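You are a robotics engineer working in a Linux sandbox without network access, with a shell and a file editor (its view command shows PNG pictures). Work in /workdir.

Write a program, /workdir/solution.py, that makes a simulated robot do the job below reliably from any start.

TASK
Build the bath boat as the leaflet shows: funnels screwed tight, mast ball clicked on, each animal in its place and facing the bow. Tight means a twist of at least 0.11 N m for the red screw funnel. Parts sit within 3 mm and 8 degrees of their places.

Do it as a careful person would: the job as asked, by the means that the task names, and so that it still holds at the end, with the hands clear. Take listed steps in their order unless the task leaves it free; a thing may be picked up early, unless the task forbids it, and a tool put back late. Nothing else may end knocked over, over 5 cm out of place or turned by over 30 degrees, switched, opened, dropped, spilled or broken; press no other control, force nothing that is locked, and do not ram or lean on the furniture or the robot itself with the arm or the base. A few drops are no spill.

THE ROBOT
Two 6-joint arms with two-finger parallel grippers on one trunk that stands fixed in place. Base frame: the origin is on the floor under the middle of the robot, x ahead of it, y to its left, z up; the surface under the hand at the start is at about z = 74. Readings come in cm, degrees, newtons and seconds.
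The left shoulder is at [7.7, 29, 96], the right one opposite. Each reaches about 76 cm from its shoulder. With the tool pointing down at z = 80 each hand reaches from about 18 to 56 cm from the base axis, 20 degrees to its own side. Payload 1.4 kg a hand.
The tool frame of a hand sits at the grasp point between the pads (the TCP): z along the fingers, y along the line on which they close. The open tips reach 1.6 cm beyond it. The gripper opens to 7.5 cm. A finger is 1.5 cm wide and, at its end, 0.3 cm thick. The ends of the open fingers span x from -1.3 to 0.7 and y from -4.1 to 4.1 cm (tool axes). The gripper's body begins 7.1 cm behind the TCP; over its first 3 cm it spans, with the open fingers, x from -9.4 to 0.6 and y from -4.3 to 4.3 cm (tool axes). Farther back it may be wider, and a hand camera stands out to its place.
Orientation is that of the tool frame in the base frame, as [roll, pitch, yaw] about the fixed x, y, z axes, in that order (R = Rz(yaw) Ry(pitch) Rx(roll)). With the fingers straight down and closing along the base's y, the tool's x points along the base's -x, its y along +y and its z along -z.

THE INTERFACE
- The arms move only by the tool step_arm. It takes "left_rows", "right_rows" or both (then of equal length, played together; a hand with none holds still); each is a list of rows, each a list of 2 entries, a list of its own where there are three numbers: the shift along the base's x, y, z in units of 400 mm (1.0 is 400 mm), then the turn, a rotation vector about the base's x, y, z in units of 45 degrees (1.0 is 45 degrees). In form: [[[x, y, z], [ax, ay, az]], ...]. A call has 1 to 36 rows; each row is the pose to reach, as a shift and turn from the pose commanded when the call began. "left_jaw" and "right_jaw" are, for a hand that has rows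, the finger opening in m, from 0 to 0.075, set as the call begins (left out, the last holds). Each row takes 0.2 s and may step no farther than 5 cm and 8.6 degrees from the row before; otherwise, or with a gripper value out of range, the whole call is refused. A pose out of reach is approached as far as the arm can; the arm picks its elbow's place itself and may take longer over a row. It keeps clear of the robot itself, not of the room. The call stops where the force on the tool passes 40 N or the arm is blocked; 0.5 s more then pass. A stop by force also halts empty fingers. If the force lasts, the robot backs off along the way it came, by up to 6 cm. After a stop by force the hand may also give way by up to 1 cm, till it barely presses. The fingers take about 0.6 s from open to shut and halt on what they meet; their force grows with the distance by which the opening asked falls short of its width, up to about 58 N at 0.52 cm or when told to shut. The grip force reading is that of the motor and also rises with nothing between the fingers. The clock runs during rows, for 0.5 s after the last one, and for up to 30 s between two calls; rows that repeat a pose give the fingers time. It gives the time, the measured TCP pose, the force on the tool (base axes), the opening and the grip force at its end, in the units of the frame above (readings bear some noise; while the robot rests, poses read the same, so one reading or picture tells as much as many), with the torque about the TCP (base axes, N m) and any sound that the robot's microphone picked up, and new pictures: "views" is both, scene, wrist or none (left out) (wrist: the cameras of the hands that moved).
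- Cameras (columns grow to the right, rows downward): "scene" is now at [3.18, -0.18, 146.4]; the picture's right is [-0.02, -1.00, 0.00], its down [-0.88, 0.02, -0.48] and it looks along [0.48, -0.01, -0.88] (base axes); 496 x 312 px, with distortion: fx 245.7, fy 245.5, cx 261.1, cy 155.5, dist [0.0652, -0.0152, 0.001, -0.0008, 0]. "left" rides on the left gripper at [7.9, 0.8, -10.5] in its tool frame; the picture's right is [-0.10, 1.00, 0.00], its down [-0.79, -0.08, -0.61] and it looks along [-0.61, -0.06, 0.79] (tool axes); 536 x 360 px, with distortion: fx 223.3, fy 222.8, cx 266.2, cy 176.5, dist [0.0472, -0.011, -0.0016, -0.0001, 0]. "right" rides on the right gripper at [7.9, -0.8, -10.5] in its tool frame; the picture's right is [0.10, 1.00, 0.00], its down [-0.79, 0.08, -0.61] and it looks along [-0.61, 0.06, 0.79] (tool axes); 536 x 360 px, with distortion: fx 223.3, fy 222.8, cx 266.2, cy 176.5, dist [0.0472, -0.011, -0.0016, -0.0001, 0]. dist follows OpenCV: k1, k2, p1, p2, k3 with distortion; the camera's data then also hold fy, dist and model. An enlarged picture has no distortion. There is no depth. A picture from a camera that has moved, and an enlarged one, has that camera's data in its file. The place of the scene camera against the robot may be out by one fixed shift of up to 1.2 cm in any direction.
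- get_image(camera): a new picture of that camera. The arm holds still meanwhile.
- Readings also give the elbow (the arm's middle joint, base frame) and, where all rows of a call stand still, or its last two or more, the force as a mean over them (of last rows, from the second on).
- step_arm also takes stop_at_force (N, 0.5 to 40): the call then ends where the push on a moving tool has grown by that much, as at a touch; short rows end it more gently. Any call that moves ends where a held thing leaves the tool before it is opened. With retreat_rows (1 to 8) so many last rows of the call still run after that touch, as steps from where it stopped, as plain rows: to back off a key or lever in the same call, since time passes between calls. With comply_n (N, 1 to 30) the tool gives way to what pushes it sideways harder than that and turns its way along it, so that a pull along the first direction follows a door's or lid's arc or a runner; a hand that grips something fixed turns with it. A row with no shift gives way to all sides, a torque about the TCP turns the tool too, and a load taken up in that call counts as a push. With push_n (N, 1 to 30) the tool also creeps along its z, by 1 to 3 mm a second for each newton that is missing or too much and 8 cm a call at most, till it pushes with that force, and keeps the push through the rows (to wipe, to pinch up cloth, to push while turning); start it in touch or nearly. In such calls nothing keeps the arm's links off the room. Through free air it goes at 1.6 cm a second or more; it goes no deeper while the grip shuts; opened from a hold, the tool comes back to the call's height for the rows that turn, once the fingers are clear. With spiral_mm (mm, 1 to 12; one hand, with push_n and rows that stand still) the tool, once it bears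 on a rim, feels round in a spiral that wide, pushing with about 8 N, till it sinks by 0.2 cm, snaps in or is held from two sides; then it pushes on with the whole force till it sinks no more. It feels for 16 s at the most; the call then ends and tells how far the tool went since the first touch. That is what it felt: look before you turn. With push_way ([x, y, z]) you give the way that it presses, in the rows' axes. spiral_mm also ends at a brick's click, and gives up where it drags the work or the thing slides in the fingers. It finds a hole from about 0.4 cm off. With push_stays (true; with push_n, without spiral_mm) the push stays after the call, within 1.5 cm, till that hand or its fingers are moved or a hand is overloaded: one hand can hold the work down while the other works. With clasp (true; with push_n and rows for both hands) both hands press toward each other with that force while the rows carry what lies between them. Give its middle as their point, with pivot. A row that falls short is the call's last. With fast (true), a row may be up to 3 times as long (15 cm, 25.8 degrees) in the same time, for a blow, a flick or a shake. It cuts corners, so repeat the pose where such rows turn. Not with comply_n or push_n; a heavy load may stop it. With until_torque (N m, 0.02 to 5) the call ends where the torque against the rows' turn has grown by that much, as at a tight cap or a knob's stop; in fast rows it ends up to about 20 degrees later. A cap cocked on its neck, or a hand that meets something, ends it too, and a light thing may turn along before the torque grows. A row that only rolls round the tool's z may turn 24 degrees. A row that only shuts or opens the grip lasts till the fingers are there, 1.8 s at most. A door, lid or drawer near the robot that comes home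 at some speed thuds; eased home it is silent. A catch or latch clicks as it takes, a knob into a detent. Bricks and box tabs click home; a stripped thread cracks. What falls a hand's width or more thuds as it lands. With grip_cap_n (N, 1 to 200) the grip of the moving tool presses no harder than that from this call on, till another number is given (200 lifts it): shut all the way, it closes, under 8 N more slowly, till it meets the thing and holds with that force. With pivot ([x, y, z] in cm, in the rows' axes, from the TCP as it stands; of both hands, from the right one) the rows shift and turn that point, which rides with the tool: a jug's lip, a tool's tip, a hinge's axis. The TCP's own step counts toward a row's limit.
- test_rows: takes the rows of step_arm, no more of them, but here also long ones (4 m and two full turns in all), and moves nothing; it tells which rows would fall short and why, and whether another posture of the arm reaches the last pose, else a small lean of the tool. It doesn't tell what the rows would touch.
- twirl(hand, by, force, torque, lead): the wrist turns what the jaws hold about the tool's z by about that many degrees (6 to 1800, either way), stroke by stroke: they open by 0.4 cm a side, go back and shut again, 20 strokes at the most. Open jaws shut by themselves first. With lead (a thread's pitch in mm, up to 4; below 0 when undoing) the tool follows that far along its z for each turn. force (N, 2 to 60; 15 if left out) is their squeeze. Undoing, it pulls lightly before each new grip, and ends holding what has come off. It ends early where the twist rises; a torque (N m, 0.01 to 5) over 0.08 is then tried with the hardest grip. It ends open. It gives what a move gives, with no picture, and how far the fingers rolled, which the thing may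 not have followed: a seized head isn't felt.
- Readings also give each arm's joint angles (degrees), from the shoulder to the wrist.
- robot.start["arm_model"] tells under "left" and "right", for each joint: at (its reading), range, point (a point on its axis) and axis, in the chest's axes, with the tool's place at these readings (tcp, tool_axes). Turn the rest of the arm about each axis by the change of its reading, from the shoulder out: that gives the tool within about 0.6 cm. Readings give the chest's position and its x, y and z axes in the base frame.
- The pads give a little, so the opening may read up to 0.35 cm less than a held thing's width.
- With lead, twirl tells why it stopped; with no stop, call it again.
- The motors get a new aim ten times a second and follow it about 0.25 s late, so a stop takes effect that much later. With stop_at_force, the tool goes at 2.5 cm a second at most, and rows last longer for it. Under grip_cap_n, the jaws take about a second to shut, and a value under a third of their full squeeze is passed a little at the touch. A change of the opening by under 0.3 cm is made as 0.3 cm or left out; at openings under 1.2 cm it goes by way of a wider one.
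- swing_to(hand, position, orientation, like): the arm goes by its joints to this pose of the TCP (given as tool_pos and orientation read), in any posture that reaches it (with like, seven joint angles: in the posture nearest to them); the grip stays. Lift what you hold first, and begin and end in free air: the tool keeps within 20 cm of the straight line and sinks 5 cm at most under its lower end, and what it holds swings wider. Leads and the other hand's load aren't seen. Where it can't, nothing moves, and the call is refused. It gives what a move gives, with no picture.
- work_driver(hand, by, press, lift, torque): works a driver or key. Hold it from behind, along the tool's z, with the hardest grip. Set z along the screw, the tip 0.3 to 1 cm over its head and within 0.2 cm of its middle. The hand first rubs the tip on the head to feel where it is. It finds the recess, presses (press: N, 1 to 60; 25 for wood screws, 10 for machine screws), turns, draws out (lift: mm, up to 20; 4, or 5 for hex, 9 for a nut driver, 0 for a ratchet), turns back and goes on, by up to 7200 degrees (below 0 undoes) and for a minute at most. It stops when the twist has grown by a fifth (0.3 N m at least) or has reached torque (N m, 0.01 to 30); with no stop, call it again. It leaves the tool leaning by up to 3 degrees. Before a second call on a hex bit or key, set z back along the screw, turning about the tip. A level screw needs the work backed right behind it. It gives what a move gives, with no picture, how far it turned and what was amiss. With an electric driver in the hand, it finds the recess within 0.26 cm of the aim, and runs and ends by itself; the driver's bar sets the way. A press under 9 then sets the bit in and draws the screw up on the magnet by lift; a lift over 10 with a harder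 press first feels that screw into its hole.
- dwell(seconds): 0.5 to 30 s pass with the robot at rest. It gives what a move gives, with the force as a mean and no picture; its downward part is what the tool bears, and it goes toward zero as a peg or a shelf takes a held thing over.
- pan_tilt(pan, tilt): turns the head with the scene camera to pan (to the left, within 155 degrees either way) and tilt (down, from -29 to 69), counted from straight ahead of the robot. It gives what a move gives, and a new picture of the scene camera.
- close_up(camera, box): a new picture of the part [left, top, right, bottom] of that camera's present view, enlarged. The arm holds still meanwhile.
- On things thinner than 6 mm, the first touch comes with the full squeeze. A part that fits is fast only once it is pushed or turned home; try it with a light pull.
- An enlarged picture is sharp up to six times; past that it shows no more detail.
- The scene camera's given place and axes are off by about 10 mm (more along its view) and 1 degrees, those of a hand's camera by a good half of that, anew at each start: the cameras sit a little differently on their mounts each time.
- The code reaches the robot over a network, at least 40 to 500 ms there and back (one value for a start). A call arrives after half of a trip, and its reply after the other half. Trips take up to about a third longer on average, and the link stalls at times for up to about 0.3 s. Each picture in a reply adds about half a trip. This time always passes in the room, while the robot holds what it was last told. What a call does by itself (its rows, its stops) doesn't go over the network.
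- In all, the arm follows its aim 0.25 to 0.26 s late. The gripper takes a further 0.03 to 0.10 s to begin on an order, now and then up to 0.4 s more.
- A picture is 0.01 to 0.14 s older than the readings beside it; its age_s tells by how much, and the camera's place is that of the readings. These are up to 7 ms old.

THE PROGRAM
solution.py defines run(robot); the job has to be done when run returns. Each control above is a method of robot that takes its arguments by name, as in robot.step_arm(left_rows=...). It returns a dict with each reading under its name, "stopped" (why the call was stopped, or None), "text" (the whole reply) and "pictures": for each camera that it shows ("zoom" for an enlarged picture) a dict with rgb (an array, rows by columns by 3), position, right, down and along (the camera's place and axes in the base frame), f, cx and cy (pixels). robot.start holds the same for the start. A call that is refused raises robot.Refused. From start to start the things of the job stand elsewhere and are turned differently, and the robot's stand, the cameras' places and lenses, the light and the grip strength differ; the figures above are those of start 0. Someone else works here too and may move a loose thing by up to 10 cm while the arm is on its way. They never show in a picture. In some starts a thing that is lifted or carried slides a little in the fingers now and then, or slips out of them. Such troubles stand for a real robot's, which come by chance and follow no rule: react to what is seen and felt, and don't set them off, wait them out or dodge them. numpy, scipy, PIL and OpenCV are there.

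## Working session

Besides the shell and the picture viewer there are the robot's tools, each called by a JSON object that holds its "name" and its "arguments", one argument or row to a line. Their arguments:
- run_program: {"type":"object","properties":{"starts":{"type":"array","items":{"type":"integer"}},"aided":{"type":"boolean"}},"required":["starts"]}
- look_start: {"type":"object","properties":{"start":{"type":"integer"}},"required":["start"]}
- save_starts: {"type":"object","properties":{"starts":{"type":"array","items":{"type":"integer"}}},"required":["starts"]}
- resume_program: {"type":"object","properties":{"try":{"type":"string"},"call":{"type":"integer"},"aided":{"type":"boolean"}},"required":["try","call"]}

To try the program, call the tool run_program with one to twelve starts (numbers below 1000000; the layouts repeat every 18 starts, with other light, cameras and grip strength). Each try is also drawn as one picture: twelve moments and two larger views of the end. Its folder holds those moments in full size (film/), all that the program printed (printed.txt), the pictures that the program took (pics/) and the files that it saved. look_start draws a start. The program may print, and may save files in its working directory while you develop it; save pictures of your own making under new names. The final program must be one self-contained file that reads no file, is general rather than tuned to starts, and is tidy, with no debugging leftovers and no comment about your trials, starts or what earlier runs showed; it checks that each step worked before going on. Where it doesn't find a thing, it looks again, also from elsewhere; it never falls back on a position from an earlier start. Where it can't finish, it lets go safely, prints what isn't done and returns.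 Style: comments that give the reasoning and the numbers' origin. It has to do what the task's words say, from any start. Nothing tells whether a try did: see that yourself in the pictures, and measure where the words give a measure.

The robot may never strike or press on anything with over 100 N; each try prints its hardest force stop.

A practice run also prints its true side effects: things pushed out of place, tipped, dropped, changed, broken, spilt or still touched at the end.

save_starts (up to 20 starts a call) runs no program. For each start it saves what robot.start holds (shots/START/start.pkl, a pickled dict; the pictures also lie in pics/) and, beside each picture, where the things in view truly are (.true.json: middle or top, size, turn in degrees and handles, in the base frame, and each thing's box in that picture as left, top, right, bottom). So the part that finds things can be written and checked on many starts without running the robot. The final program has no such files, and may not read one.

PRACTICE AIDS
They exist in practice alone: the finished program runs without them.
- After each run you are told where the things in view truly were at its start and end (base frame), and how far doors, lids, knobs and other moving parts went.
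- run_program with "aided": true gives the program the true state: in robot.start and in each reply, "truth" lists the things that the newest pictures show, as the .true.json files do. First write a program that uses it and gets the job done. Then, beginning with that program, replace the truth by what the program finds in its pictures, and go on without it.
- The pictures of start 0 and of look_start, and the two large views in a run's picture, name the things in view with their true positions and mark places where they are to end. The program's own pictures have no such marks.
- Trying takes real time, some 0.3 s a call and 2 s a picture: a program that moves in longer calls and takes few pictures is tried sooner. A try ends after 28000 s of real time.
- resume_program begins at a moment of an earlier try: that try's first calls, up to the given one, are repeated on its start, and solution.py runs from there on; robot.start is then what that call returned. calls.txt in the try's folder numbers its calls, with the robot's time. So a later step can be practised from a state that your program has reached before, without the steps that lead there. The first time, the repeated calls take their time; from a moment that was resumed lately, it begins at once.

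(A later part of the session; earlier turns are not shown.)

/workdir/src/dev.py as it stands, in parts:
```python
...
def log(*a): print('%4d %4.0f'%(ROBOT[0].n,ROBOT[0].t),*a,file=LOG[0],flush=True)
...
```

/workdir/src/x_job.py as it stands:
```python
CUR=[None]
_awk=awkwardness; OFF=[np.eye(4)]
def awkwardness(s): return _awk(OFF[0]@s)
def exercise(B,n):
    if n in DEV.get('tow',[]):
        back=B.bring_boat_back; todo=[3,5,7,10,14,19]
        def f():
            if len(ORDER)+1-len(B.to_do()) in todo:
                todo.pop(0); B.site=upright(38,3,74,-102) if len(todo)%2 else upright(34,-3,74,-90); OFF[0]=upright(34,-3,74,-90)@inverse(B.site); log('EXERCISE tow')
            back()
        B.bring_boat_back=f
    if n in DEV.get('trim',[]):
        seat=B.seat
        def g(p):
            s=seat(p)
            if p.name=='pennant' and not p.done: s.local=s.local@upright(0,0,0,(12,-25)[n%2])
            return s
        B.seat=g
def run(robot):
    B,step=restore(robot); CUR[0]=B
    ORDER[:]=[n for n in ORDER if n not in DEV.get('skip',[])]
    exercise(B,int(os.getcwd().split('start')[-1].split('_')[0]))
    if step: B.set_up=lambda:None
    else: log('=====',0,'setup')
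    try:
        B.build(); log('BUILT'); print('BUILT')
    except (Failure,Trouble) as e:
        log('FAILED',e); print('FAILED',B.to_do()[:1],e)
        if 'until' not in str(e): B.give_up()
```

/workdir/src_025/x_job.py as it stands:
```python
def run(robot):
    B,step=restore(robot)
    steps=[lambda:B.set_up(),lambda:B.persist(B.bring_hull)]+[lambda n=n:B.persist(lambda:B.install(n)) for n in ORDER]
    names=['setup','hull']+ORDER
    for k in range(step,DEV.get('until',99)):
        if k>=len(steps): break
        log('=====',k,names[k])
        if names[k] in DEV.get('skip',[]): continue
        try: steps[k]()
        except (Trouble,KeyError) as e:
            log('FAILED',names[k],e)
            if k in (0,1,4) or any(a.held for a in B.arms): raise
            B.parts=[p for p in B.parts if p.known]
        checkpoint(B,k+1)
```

```bash
cd /workdir && awk '/===== 11 buoy/,0' runs/031_start43/log.txt | cut -c1-170 | head -30; grep -h "^ *[0-9]* *[0-9]* adjust" runs/031_*/log.txt | sed 's/.*\] \(\[.*\] \[.*\]\)$/\1/' | cut -c1-200
```

```text
 936 1896 ===== 11 buoy
 938 1896 TROUBLE the buoy is out of reach
 942 1904 survey []  MISSING ['buoy']
 943 1904 survey [('buoy', array([71.4,  4.9]))] buoy 0.51 MISSING []
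 945 1904 TROUBLE the buoy is out of reach
 947 1904 survey []  MISSING ['buoy']
 948 1904 survey [] buoy 0.23 MISSING ['buoy']
 949 1904 lost buoy [71.43  4.89 74.  ] y0.0 l0.0 [array([71.25,  5.  , 74.  ])]
 952 1918 inspect buoy [71.25  5.   74.  ] 0.79 [71.5   4.91 74.  ] y0.0 l0.0
 953 1918 TROUBLE the buoy is out of reach
 956 1925 survey []  MISSING ['buoy']
 957 1925 survey [] buoy -0.04 MISSING ['buoy']
 958 1925 lost buoy [71.43  4.89 74.  ] y0.0 l0.0 [array([71.25,  5.  , 74.  ])]
 961 1935 inspect buoy [71.25  5.   74.  ] 0.84 [71.56  4.93 74.  ] y0.0 l0.0
 963 1935 TROUBLE the buoy is out of reach
 966 1942 survey []  MISSING ['buoy']
 967 1942 survey [] buoy -0.26 MISSING ['buoy']
 968 1942 lost buoy [71.43  4.89 74.  ] y0.0 l0.0 [array([71.25,  5.  , 74.  ])]
 971 1952 inspect buoy [71.25  5.   74.  ] 0.82 [71.57  5.   74.  ] y-0.0 l0.0
 973 1952 TROUBLE the buoy is out of reach
 976 1959 survey []  MISSING ['buoy']
 977 1959 survey [] buoy -0.52 MISSING ['buoy']
 978 1959 lost buoy [71.43  4.9  74.  ] y0.0 l0.0 [array([71.25,  5.  , 74.  ])]
 981 1970 inspect buoy [71.25  5.   74.  ] 0.77 [71.8   4.83 74.  ] y0.0 l0.0
 983 1970 TROUBLE the buoy is out of reach
 986 1978 survey []  MISSING ['buoy']
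 987 1978 survey [] buoy -0.77 MISSING ['buoy']
 988 1978 lost buoy [71.43  4.89 74.  ] y0.0 l0.0 [array([71.25,  5.  , 74.  ])]
 991 1989 inspect buoy [71.25  5.   74.  ] 0.76 [71.72  4.9  74.  ] y-0.0 l0.0
 993 1989 TROUBLE the buoy is out of reach
[ 0.29  0.09  0.14 -0.12  1.46 -2.93  0.05  0.05  0.74  0.57 -0.03  0.21 -0.29] [-0.43  0.04  0.57 -2.45 -3.34 -0.29  0.04  0.06 -0.06 -0.37  0.05 -0.34 -0.54]
[-0.54  0.15  0.42  0.07 -1.8   1.09  0.04  0.05 -0.23 -0.07 -0.07  0.04 -0.49] [ 0.51  0.01  0.29  1.76  1.19  1.22  0.03  0.06  0.24  0.02 -0.28  0.27 -0.34]
[-0.3  -0.01  0.02  1.9  -2.52 -0.32  0.04  0.05  1.05 -0.14 -0.18  0.4  -0.36] [ 0.53 -0.05  0.14 -2.15  0.5   2.51  0.04  0.05 -0.25 -0.15 -0.03  0.2  -0.33]
[-0.51  0.02  0.6   1.79 -2.26  1.75  0.02  0.05 -0.06 -0.59  0.15  0.03 -0.11] [-0.25  0.07  0.25  4.72  1.2  -0.19  0.04  0.05  0.64 -0.06 -0.17 -0.35 -0.42]
[ 0.17  0.08  0.19  0.53  0.74 -3.07  0.04  0.06 -0.53  0.18 -0.14  0.21 -0.39] [ 0.43  0.08  0.09 -2.46  0.53 -1.87  0.05  0.05 -1.86 -0.13 -0.12 -0.27 -0.74]
[-0.    0.08  0.47 -1.53 -0.23 -0.29  0.05  0.05 -0.68  0.05  0.14  0.19 -0.45] [ 0.27 -0.01  0.43  0.02  1.22  3.27  0.03  0.05 -0.15  0.02 -0.04 -0.29 -0.32]
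[ 0.14  0.    0.16 -3.05  0.69  3.56  0.05  0.05 -1.05  0.39 -0.09  0.22 -0.61] [ 0.15 -0.01  0.25 -0.2  -0.67  2.47  0.04  0.05  0.27 -0.05  0.08 -0.54 -0.27]
[ 0.29  0.08  0.43 -2.04  0.24 -0.68  0.03  0.05 -0.91  0.49  0.22  0.44 -0.29] [ 0.18  0.02  0.27 -1.94 -0.86  0.32  0.04  0.05 -0.85  0.07  0.09 -0.39 -0.35]
[-0.18  0.32  0.05  0.48 -0.27  4.92  0.06  0.05  0.73  0.21 -0.15  0.03 -0.55] [ 0.17 -0.01 -0.02 -3.41  0.08  2.79  0.04  0.07 -1.31  0.02 -0.07  0.07 -0.43]
[-0.34 -0.03  0.4  -2.21 -1.96  1.64  0.04  0.05 -0.29 -0.02  0.26  0.6  -0.43] [ 0.23 -0.04  0.21 -3.11 -0.89 -1.19  0.03  0.06 -0.56  0.08  0.04 -0.37 -0.31]
[-0.14  0.08  0.26  0.88 -0.8  -0.04  0.05  0.05  0.29 -0.01 -0.08  0.52 -0.6 ] [ 0.01  0.01  0.48  2.    0.11  3.01  0.02  0.06  1.05 -0.15  0.01 -0.14 -0.07]
[ 0.02  0.03  0.44 -2.28 -0.87 -0.15  0.05  0.05 -0.61  0.02 -0.07  0.34 -0.71] [ 0.14 -0.    0.32 -0.06 -1.39  0.48  0.03  0.05  0.67 -0.29  0.07 -0.27 -0.14]
```

```bash
cd /workdir && cat > tools/at.sh <<'E'
#!/bin/bash
# at.sh RUN_startK FROM TO : log lines between two call numbers
awk -v a=$2 -v b=$3 '$1+0>=a && $1+0<=b' /workdir/runs/$1/log.txt | grep -v "${4:- load \| attempt \|CHECKP\|survey \[\]  MISSING \[\]}" | sed "s/ drift .*//; s/ \+/ /g; s/'//g" | cut -c1-150
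E
chmod +x tools/at.sh; tools/at.sh 031_start38 915 975; echo; tools/at.sh 031_start39 1065 1125; echo;  tools/at.sh 031_start45 905 1035
```

```text
 916 1534 grip buoy right 6.79 tilt 30.00 miss [-0.08 0.03 -0.07] width 3.75 3.57 [ 2. 66. 41. 40. 0. 1.]
 922 1544 observer left -4.12 [-70. -37. 117. 43. -7. -8.]
 928 1551 measure buoy [ 0.02 -0.05 10.36] 3.95 0.00 [0.68, 0.91, 0.91, 0.39]
 933 1554 measure buoy [-0.02 -0.05 10.63] 0.46 0.00 [0.65, 0.91, 0.90, 0.22]
 934 1557 try buoy 0 [0.05 0. 9.35] 0.18 0.00 entry 9.90 aside [0. 0.] [0. 0.]
 938 1557 measure buoy [0.03 0.02 9.39] 2.15 0.00 [0.69, 0.91, 0.91, 0.30]
 939 1565 down buoy [-0.26 0.31 0.26] 0.97 0.00
 943 1565 measure buoy [-0.18 0.31 0.18] 1.75 0.00 [0.67, 0.88, 0.87, 0.42]
 949 1569 locate buoy [-0.08 0.24 2.77] y0.4 l1.6 0.79 hull 0.26 [33.82 -2.28 74. ] y-90.5 l0.0
 949 1569 confirm buoy [-0.08 0.24 -0.03] 1.63 0.00 0.79
 949 1569 TROUBLE the buoy isnt seated
 958 1589 locate buoy [-0.01 0.2 2.84] y1.6 l4.4 0.68 hull 0.99 [33.82 -2.33 74. ] y-90.2 l0.0
 958 1589 refind buoy 0.68 [ 0.07 -0.04 0.06] [ 3.5 -1.2 1.2] 3.64
 962 1597 grip buoy right 6.28 tilt 8.55 miss [-0.01 0.05 0.01] width 3.75 3.36 [36. 43. 67. 77. -3. 18.]
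 968 1607 observer left -3.90 [-53. -23. 104. 59. -27. -32.]
 974 1614 measure buoy [-0.05 0.01 10.79] 2.14 0.00 [0.78, 0.88, 0.87, 0.00]

1065 1825 measure buoy [ 0.05 -0.1 10.19] 1.00 0.00 [0.77, 0.87, 0.87, 0.89]
1066 1833 down buoy [-0.02 0.05 0.01] 0.56 0.00
1072 1837 locate buoy [0.13 0.17 1.65] y-0.6 l1.5 0.71 hull 0.88 [39.01 -2.59 74. ] y-89.7 l0.0
1072 1837 confirm buoy [0.13 0.17 0.05] 1.47 0.00 0.71
1073 1845 ===== 11 buoy
1080 1861 refind buoy 0.54 [ 0.34 0.01 -0. ] [-0. -0. -0.] 0.00
1084 1869 grip buoy right 2.84 tilt 50.00 miss [-0.44 -0.05 -0.16] width 3.75 3.40 [-14. 75. 33. 22. 1. -1.]
1087 1871 stopover buoy [ 46.04 -21. 74. ] y0.0 l0.0 16.43 4.71
1097 1890 confirm buoy [0.28 0.01 0. ] 0.00 0.00 0.30
1097 1890 TROUBLE the buoy isnt where it was put
1100 1895 survey [] MISSING [buoy]
1101 1895 survey [(buoy, array([ 46.1, -21.2]))] buoy 0.32 MISSING [buoy]
1102 1895 lost buoy [ 46.08 -21.16 74. ] y0.0 l0.0 [array([ 46., -21., 74.]), array([ 45.8 , -21.03, 74. ])]
1105 1903 inspect buoy [ 46. -21. 74.] 0.73 [ 46.01 -21.12 74. ] y-0.0 l0.0
1111 1912 refind buoy 0.72 [-0.11 -0.05 0. ] [ 0. -0. 0.] 0.00
1115 1920 grip buoy right 3.33 tilt 12.00 miss [-0.17 0.06 0.13] width 3.75 3.46 [13. 68. 39. 87. -0. -5.]
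1121 1931 observer left -3.50 [-23. -21. 112. 35. 8. 4.]

 905 1492 grip buoy right 2.38 tilt 12.00 miss [-0.08 -0.07 0.1 ] width 3.75 3.36 [ -9. 68. 39. 83. 10. -56.]
 911 1504 observer left -3.53 [-43. 14. 78. 68. 58. 64.]
 918 1514 measure buoy [-0.05 -0. 12.05] 1.52 0.00 [0.77, 0.81, 0.86, 0.00]
 923 1517 measure buoy [ 0.02 0.09 11.69] 0.76 0.00 [0.73, 0.71, 0.86, 0.00]
 924 1521 try buoy 0 [-0.01 0. 10.42] 0.05 0.00 entry 11.10 aside [0. 0.] [0. 0.]
 928 1521 measure buoy [-0.07 -0.01 10.45] 0.32 0.00 [0.70, 0.80, 0.85, 0.00]
 929 1528 down buoy [-0.08 0.02 -0.04] 0.16 0.00
 935 1531 locate buoy [-0.1 -0.2 1.59] y-0.6 l1.3 0.69 hull 0.00 [ 35.33 -16.21 74. ] y-96.9 l0.0
 935 1531 locate buoy [-0.11 -0.22 1.63] y-1.0 l1.8 0.70 hull 0.00 [ 35.33 -16.2 74. ] y-96.9 l0.0
 935 1531 confirm buoy [-0.11 -0.22 0.03] 1.77 0.00 0.70
 935 1531 TROUBLE the buoy isnt seated
 946 1554 locate buoy [-0.04 -0.2 1.71] y-0.8 l2.4 0.72 hull 1.00 [ 35.27 -16.25 74. ] y-97.1 l0.0
 946 1554 refind buoy 0.72 [0.07 0.02 0.07] [2.8 2.7 0.1] 2.14
 950 1562 grip buoy right 3.97 tilt 10.83 miss [0.18 0.05 0.07] width 3.75 3.58 [14. 37. 82. 76. -3. 4.]
 956 1572 observer left -3.78 [-68. -2. 84. 56. 21. 16.]
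 962 1580 measure buoy [ 0.06 0.06 11.73] 1.05 0.00 [0.77, 0.78, 0.86, 0.00]
 967 1583 measure buoy [ 0. 0.01 11.7 ] 0.02 0.00 [0.76, 0.81, 0.85, 0.00]
 968 1586 try buoy 0 [ 0.08 0.02 10.62] 0.14 0.00 entry 11.10 aside [0. 0.] [0. 0.]
 972 1586 measure buoy [ 0.06 0. 10.64] 0.27 0.00 [0.81, 0.77, 0.87, 0.00]
 973 1593 down buoy [ 0.03 0.04 -0.05] 0.18 0.00
 979 1597 locate buoy [ 0.02 -0.16 1.55] y-0.2 l0.5 0.65 hull 0.00 [ 35.31 -16.16 74. ] y-97.1 l0.0
 979 1597 locate buoy [ 0.02 -0.16 1.57] y-0.6 l0.6 0.66 hull 0.00 [ 35.31 -16.16 74. ] y-97.1 l0.0
 979 1597 locate buoy [-0.01 -0.37 12.77] y-0.9 l14.6 0.26 hull 0.00 [ 35.29 -16.14 74. ] y-97.1 l0.0
 979 1597 confirm buoy [ 0.02 -0.16 -0.03] 0.60 0.00 0.66
 980 1603 ===== 11 buoy
 986 1614 refind buoy 0.52 [ 0.49 -0.27 0. ] [-0. -0. 0.] 0.00
 990 1622 grip buoy right 4.34 tilt 50.00 miss [-0.21 -0.01 -0.08] width 3.75 3.55 [-37. 76. 29. 41. -37. -43.]
 993 1624 stopover buoy [33.38 12. 74. ] y0.0 l0.0 17.67 4.96
1004 1646 confirm buoy [0.33 0.62 0. ] 0.00 0.00 0.33
1004 1646 TROUBLE the buoy isnt where it was put
1007 1652 survey [] MISSING [buoy]
1008 1652 survey [(buoy, array([33.5, 11.5]))] buoy 0.39 MISSING [buoy]
1009 1652 lost buoy [33.52 11.54 74. ] y0.0 l0.0 [array([33.5, 11.5, 74. ])]
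1012 1660 inspect buoy [33.5 11.5 74. ] 0.58 [33.43 11.63 74. ] y0.0 l0.0
1012 1660 observer left -6.83 [ 12. 12. 120. 32. 60. 67.]
1018 1668 inspect2 buoy 0.61 [33.48 11.7 74. ] y-2.0 l0.3
1024 1683 refind buoy 0.72 [-0.11 -0.13 0. ] [ 0. 0. -0.] 0.30
1028 1691 grip buoy right 3.59 tilt 11.90 miss [-0.03 -0.02 -0.14] width 3.75 3.41 [ 64. 68. 38. 78. 11. -86.]
1034 1701 observer left -3.67 [-36. 50. 29. 50. 52. 29.]
```

```bash
cd /workdir && wc -c src/*.py && cat tools/go.sh && cat tools/build.py && ls runs | tail -15
```

```text
  2677 src/10_geom.py
  5966 src/20_mesh.py
  8602 src/25_shapes.py
  4794 src/30_linkage.py
  8375 src/35_parts.py
 19201 src/40_vision.py
 13555 src/42_eyes.py
 12219 src/45_arm.py
  6852 src/50_room.py
 11943 src/55_bench.py
 13300 src/60_planner.py
 12384 src/65_watch.py
  5947 src/67_search.py
 14711 src/70_handling.py
  9903 src/80_job.py
   271 src/90_run.py
  2294 src/base0.py
  7850 src/dev.py
  8933 src/dev_models.py
  1067 src/kin0.py
  1207 src/x_body.py
  4157 src/x_cal.py
  1178 src/x_cam.py
  1141 src/x_job.py
  1501 src/x_meet.py
  2758 src/x_pos.py
    42 src/x_setup.py
  1307 src/x_str.py
   869 src/x_tiles.py
185004 total
#!/bin/bash
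# go.sh 'json' : write dev.json and build the dev program
cd /workdir; echo "$1" > dev.json; python tools/build.py ${2:-src/x_job.py} src/dev.py; python -m pyflakes solution.py 2>/dev/null | grep -v "imported but unused\|redefinition" | head; python -c "import ast;ast.parse(open('solution.py').read())"
import sys,glob
# usage: build.py [extra dev files...]; only= prefix list
parts=sorted(glob.glob('/workdir/src/[0-9][0-9]_*.py'))
args=sys.argv[1:]
if args and args[0].startswith('upto'): parts=[p for p in parts if int(p.split('/')[-1][:2])<=int(args[0][4:])]; args=args[1:]
open('/workdir/solution.py','w').write('\n\n\n'.join(open(p).read().strip('\n') for p in parts+args)+'\n')
029_start36
030_start18
030_start19
031_start37
031_start38
031_start39
031_start40
031_start41
031_start42
031_start43
031_start44
031_start45
031_start46
031_start47
031_start48
```

```bash
cd /workdir && cat src/35_parts.py
```

```text
# --------------------------------------------------------------------------
# What the planner knows of each kind of part
# --------------------------------------------------------------------------

# The hand's tilts against a part's own axis; the outermost are for parts that have fallen over.
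TILTS = (-120, -90, -60, -30, -22, -12, 0, 10, 20, 30, 38, 45, 50, 54, 58, 62, 90, 120)
ROUND = 15   # a round part is tried in steps of this many degrees


def grips(at, width, yaws, depths, cost=0.0, leans=(0,), askew=0):
    """Rows of (the hand's pose in the part's axes before it shuts, and after, width, cost). The
    point at lies between the pads, depth (cm) from the fingertips; deeper grips
    hold better. At yaw 0 the fingers close along the part's y; a lean turns the hand about the
    part's x. A part with flat sides may be taken askew by some degrees: it squares up."""
    rows = []
    for yaw, tilt, depth, lean, skew in itertools.product(yaws, TILTS, depths, leans, {0, askew, -askew}):
        hand = pose(R=about('x', lean)) @ hand_pose((0, 0, 0), yaw, tilt) @ pose((0.1, 0, depth - 1.6))
        slant = math.radians(abs(skew))
        rows.append((upright(*at, skew) @ hand, pose(at) @ hand, width / math.cos(slant) + 1.5 * math.tan(slant),
                     cost + (lean / 35) ** 2 + 0.6 * (max(depths) - depth) + 8 * slant))
    return rows


def cylinder(radius, bottom, top, x=0.0, y=0.0):
    return x, y, bottom, top, radius, radius, radius


def fallen_poses(shape, symmetry):
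    """The ways in which a part may lie: its centre of gravity is lower there than in all poses
    nearby. That centre is only guessed, so two heights are tried."""
    points = np.unique(shape.vertices.round(2), axis=0)
    corners = shape.vertices[shape.triangles]
    volumes = np.linalg.det(corners)
    centre = volumes @ corners.sum(1) / (4 * volumes.sum())
    rolls = [0] if symmetry == ROUND else range(0, symmetry, 5)
    options = np.array([about('y', tip) @ about('z', roll) for tip in range(0, 181, 3) for roll in rolls])
    ups, found = options[:, 2], []
    bottoms = (ups @ points.T).min(1)
    for shift in (-0.2, 0.2):
        heights = ups @ (centre + (0, 0, shift)) - bottoms
        for k in np.argsort(heights):
            if (ups[k, 2] < 0.8 and all(ups[k] @ T[2, :3] < 0.9 for T in found)
                    and heights[k] <= heights[ups @ ups[k] > 0.985].min() + 1e-3):
                found.append(pose((*-(options[k] @ centre)[:2], -bottoms[k]), options[k]))
    return found


class Kind:
    """blocks: upright boxes (x, y, bottom, top, half length, half width, corner radius) that
    enclose the part. symmetry: the smallest turn about z that leaves it as it is."""

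    def __init__(self, shape, blocks, symmetry, holds, squeeze=25, topples=False):
        self.squeeze, self.rests = squeeze, fallen_poses(shape, symmetry) if topples else []
        self.shape, self.blocks, self.symmetry = shape, np.array(blocks, np.float32), symmetry
        self.approaches, self.grips, self.widths, self.costs = [np.array(column) for column in zip(*holds)]
        self.doubted = []   # places where one seemed to be but couldn't be taken
        self.turns = np.array([upright(0, 0, 0, yaw) for yaw in range(0, 360, symmetry)])
        low, high = shape.vertices.min(0), shape.vertices.max(0)
        self.middle, self.height = (low + high) / 2, high[2]
        self.radius = np.linalg.norm(shape.vertices - self.middle, axis=1).max()
        # What a first search goes by: its colours, the height of its bulk and its half width.
        self.paints = [paint for paint in np.unique(shape.face_paint) if paint != PAINT['black']
                       and (paint != PAINT['white'] or np.all(shape.face_paint == paint))]
        self.grey = all(length(PAINT_FEATURES[paint, 1:]) < 0.1 for paint in self.paints)
        self.bulk = 0.7 if self.height > 4 * (high - low)[1] else min(self.height / 2, 2.5)
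        self.girth = (high - low)[:2].min() / 2
        # Points along its edges and across a wide underside stand for it where distances are checked.
        points = np.linspace(*shape.vertices[shape.edges.T], 13).reshape(-1, 3)
        cells = np.round(points / (0.7 + self.radius / 12)).astype(int)
        self.points = np.vstack([points[np.unique(cells, axis=0, return_index=True)[1]]] + [
            (x + u, y + v, bottom) for x, y, bottom, _, long, wide, _ in blocks
            for u in np.arange(2.3 - long, long - 1.5, 2.3) for v in np.arange(2.3 - wide, wide - 1.5, 2.3)])


def all_kinds():
    around = range(0, 360, 15)
    kinds = {
        'hull': Kind(hull_shape(),
                     [(-3, 0, 0, 0.4, 11, 5, 0), (-13.8, 0, 0, 4.5, 0.25, 6, 0), (10.3, 0, 0, 4.5, 3.5, 3.9, 3.2)]
                     + [cylinder(0.5, 0, 12.3, x) for x in POSTS]
                     + [block for y in (1, -1) for block in
                        [(-5.5, 5.5 * y, 0, 4.5, 8.5, 0.55, 0), (5.2, 5 * y, 0, 4.5, 2.4, 0.8, 0),
                         (-16.25, 3.3 * y, 1.6, 4.5, 2.25, 0.6, 0)]], 360,
                     grips((POSTS[1], 0, 9), 1.0, around, (1.8,))
                     + grips((POSTS[0], 0, 9), 1.0, (75, 90, 105, 255, 270, 285), (1.8,), 3)
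                     + grips((12.3, 0, 3.9), 3.2, (0, 180), (0.6,), 8), 200),
        'deck': Kind(deck_shape(),
                     [(-5.5, 0, 0, 1.46, 8.5, 6, 0), (4, 0, 0, 1.46, 8, 5.7, 4.5), (11, 0, 0, 1.46, 3, 2.6, 2.4)]
                     + [(-5.5, 5.6 * y, 1.46, 2.8, 8, 0.23, 0) for y in (1, -1)], 360,
                     # By either rail, abreast of its centre of gravity.
                     [row for y in (5.6, -5.6) for row in grips((-1.8, y, 2.25), 0.45, (0, 180), (0.6,))], 200),
        'wheel': Kind(wheel_shape(),
                      [(0, 0, 0, 4.2, 1.3, 2.5, 0), (0, 0, 1.9, 2.3, 2.4, 2.5, 0), (0, 0, 1.7, 2.5, 0.4, 4.3, 0)], 180,
                      grips((0, 0, 3.7), 5, (0,), (0.7,), askew=20) + grips((0, 0, 2.1), 4.8, (90,), (0.6,), 3)),
        'ballast': Kind(ballast_shape(), [(0, 0, 0, 1.6, 2.5, 1.1, 0)], 180,
                        grips((0, 0, 1.3), 2.2, (0,), (0.55,), askew=25) + grips((0, 0, 1.3), 5, (90,), (0.55,), 1), topples=True),
        'cabin': Kind(cabin_shape(), [(0, 0, 0, 4, 4.4, 2.6, 0.5)], 180,
                      grips((0, 0, 2.6), 5.2, (0,), (0.8, 1.4), askew=22)),
        'roof': Kind(roof_shape(), [(0, 0, 0, 1, 4.8, 2.9, 0.8)], 180,
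                     grips((0, 0, 0.6), 5.8, (0,), (0.3, 0.45), askew=16)),
        'funnel': Kind(funnel_shape(), [cylinder(1.2, 0, 3.6)], ROUND,
                       grips((0, 0, 2.2), 2.4, (0,), (0.8, 1.4)), topples=True),
        'mast': Kind(mast_shape(), [cylinder(1.4, 0, 1.5), cylinder(0.5, 0, 8.4), cylinder(0.33, 0, 12.7)], ROUND,
                     grips((0, 0, 7.4), 1.0, (0,), (1.2,)) + grips((0, 0, 4), 1.0, (0,), (0.6,), 2), topples=True),
        'buoy': Kind(buoy_shape(), [cylinder(1.88, 0, 1.2)], ROUND, grips((0, 0, 0.6), 3.75, (0,), (0.3, 0.45))),
        'pennant': Kind(pennant_shape(), [cylinder(1.1, 0, 0.5), cylinder(0.75, 0, 3), (-2.2, 0, 1.2, 3, 1.6, 0.1, 0)],
                        360, grips((0, 0, 2.1), 1.5, [y for y in around if abs(wrapped(y, 180)) <= 30], (0.7, 1.3))
                        + grips((0, 0, 2.1), 1.5, [y for y in around if abs(wrapped(y, 180)) <= 30], (0.4,), 2), topples=True),
        'ball': Kind(ball_shape(), [cylinder(1.07, 0, 1.95)], ROUND, grips((0, 0, 0.9), 2.15, (0,), (0.45, 0.65)))}
    for animal in SOCKETS:
        neck = 6.0 if animal == 'giraffe' else 3.8
        kinds[animal + ' body'] = Kind(
            body_shape(animal), [cylinder(1.4, 0, 3.2), cylinder(0.9, 0, neck), cylinder(0.5, 0, neck + 1)], 90,
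            grips((0, 0, 2.3), 2.8, range(0, 90, 15), (0.5, 0.8)), topples=True)
        # The fingers keep off the muzzle; the lion is held by the rim of its mane.
        if animal == 'lion':
            holds = grips((-0.3, 0, 1.7), 3.45, (-15, 0, 15, 165, 180, 195), (0.9, 1.3), 0, (-24, -12, 0, 12, 24))
        else:
            holds = grips((0, 0, 1.3), 2.8, [y for y in around if abs(wrapped(y, 180)) <= 45], (0.6, 0.9))
        kinds[animal + ' head'] = Kind(
            head_shape(animal), [cylinder(1.4, 0, 2.6), (1.6, 0, 0.3, 1.7, 0.8, 0.55, 0), (-0.2, 0, 2, 3.5, 0.5, 1.1, 0)],
            360, holds + grips((0.3, 0, 1.3), 3.7, around, (0.6,), 6), topples=True)
    return kinds
```

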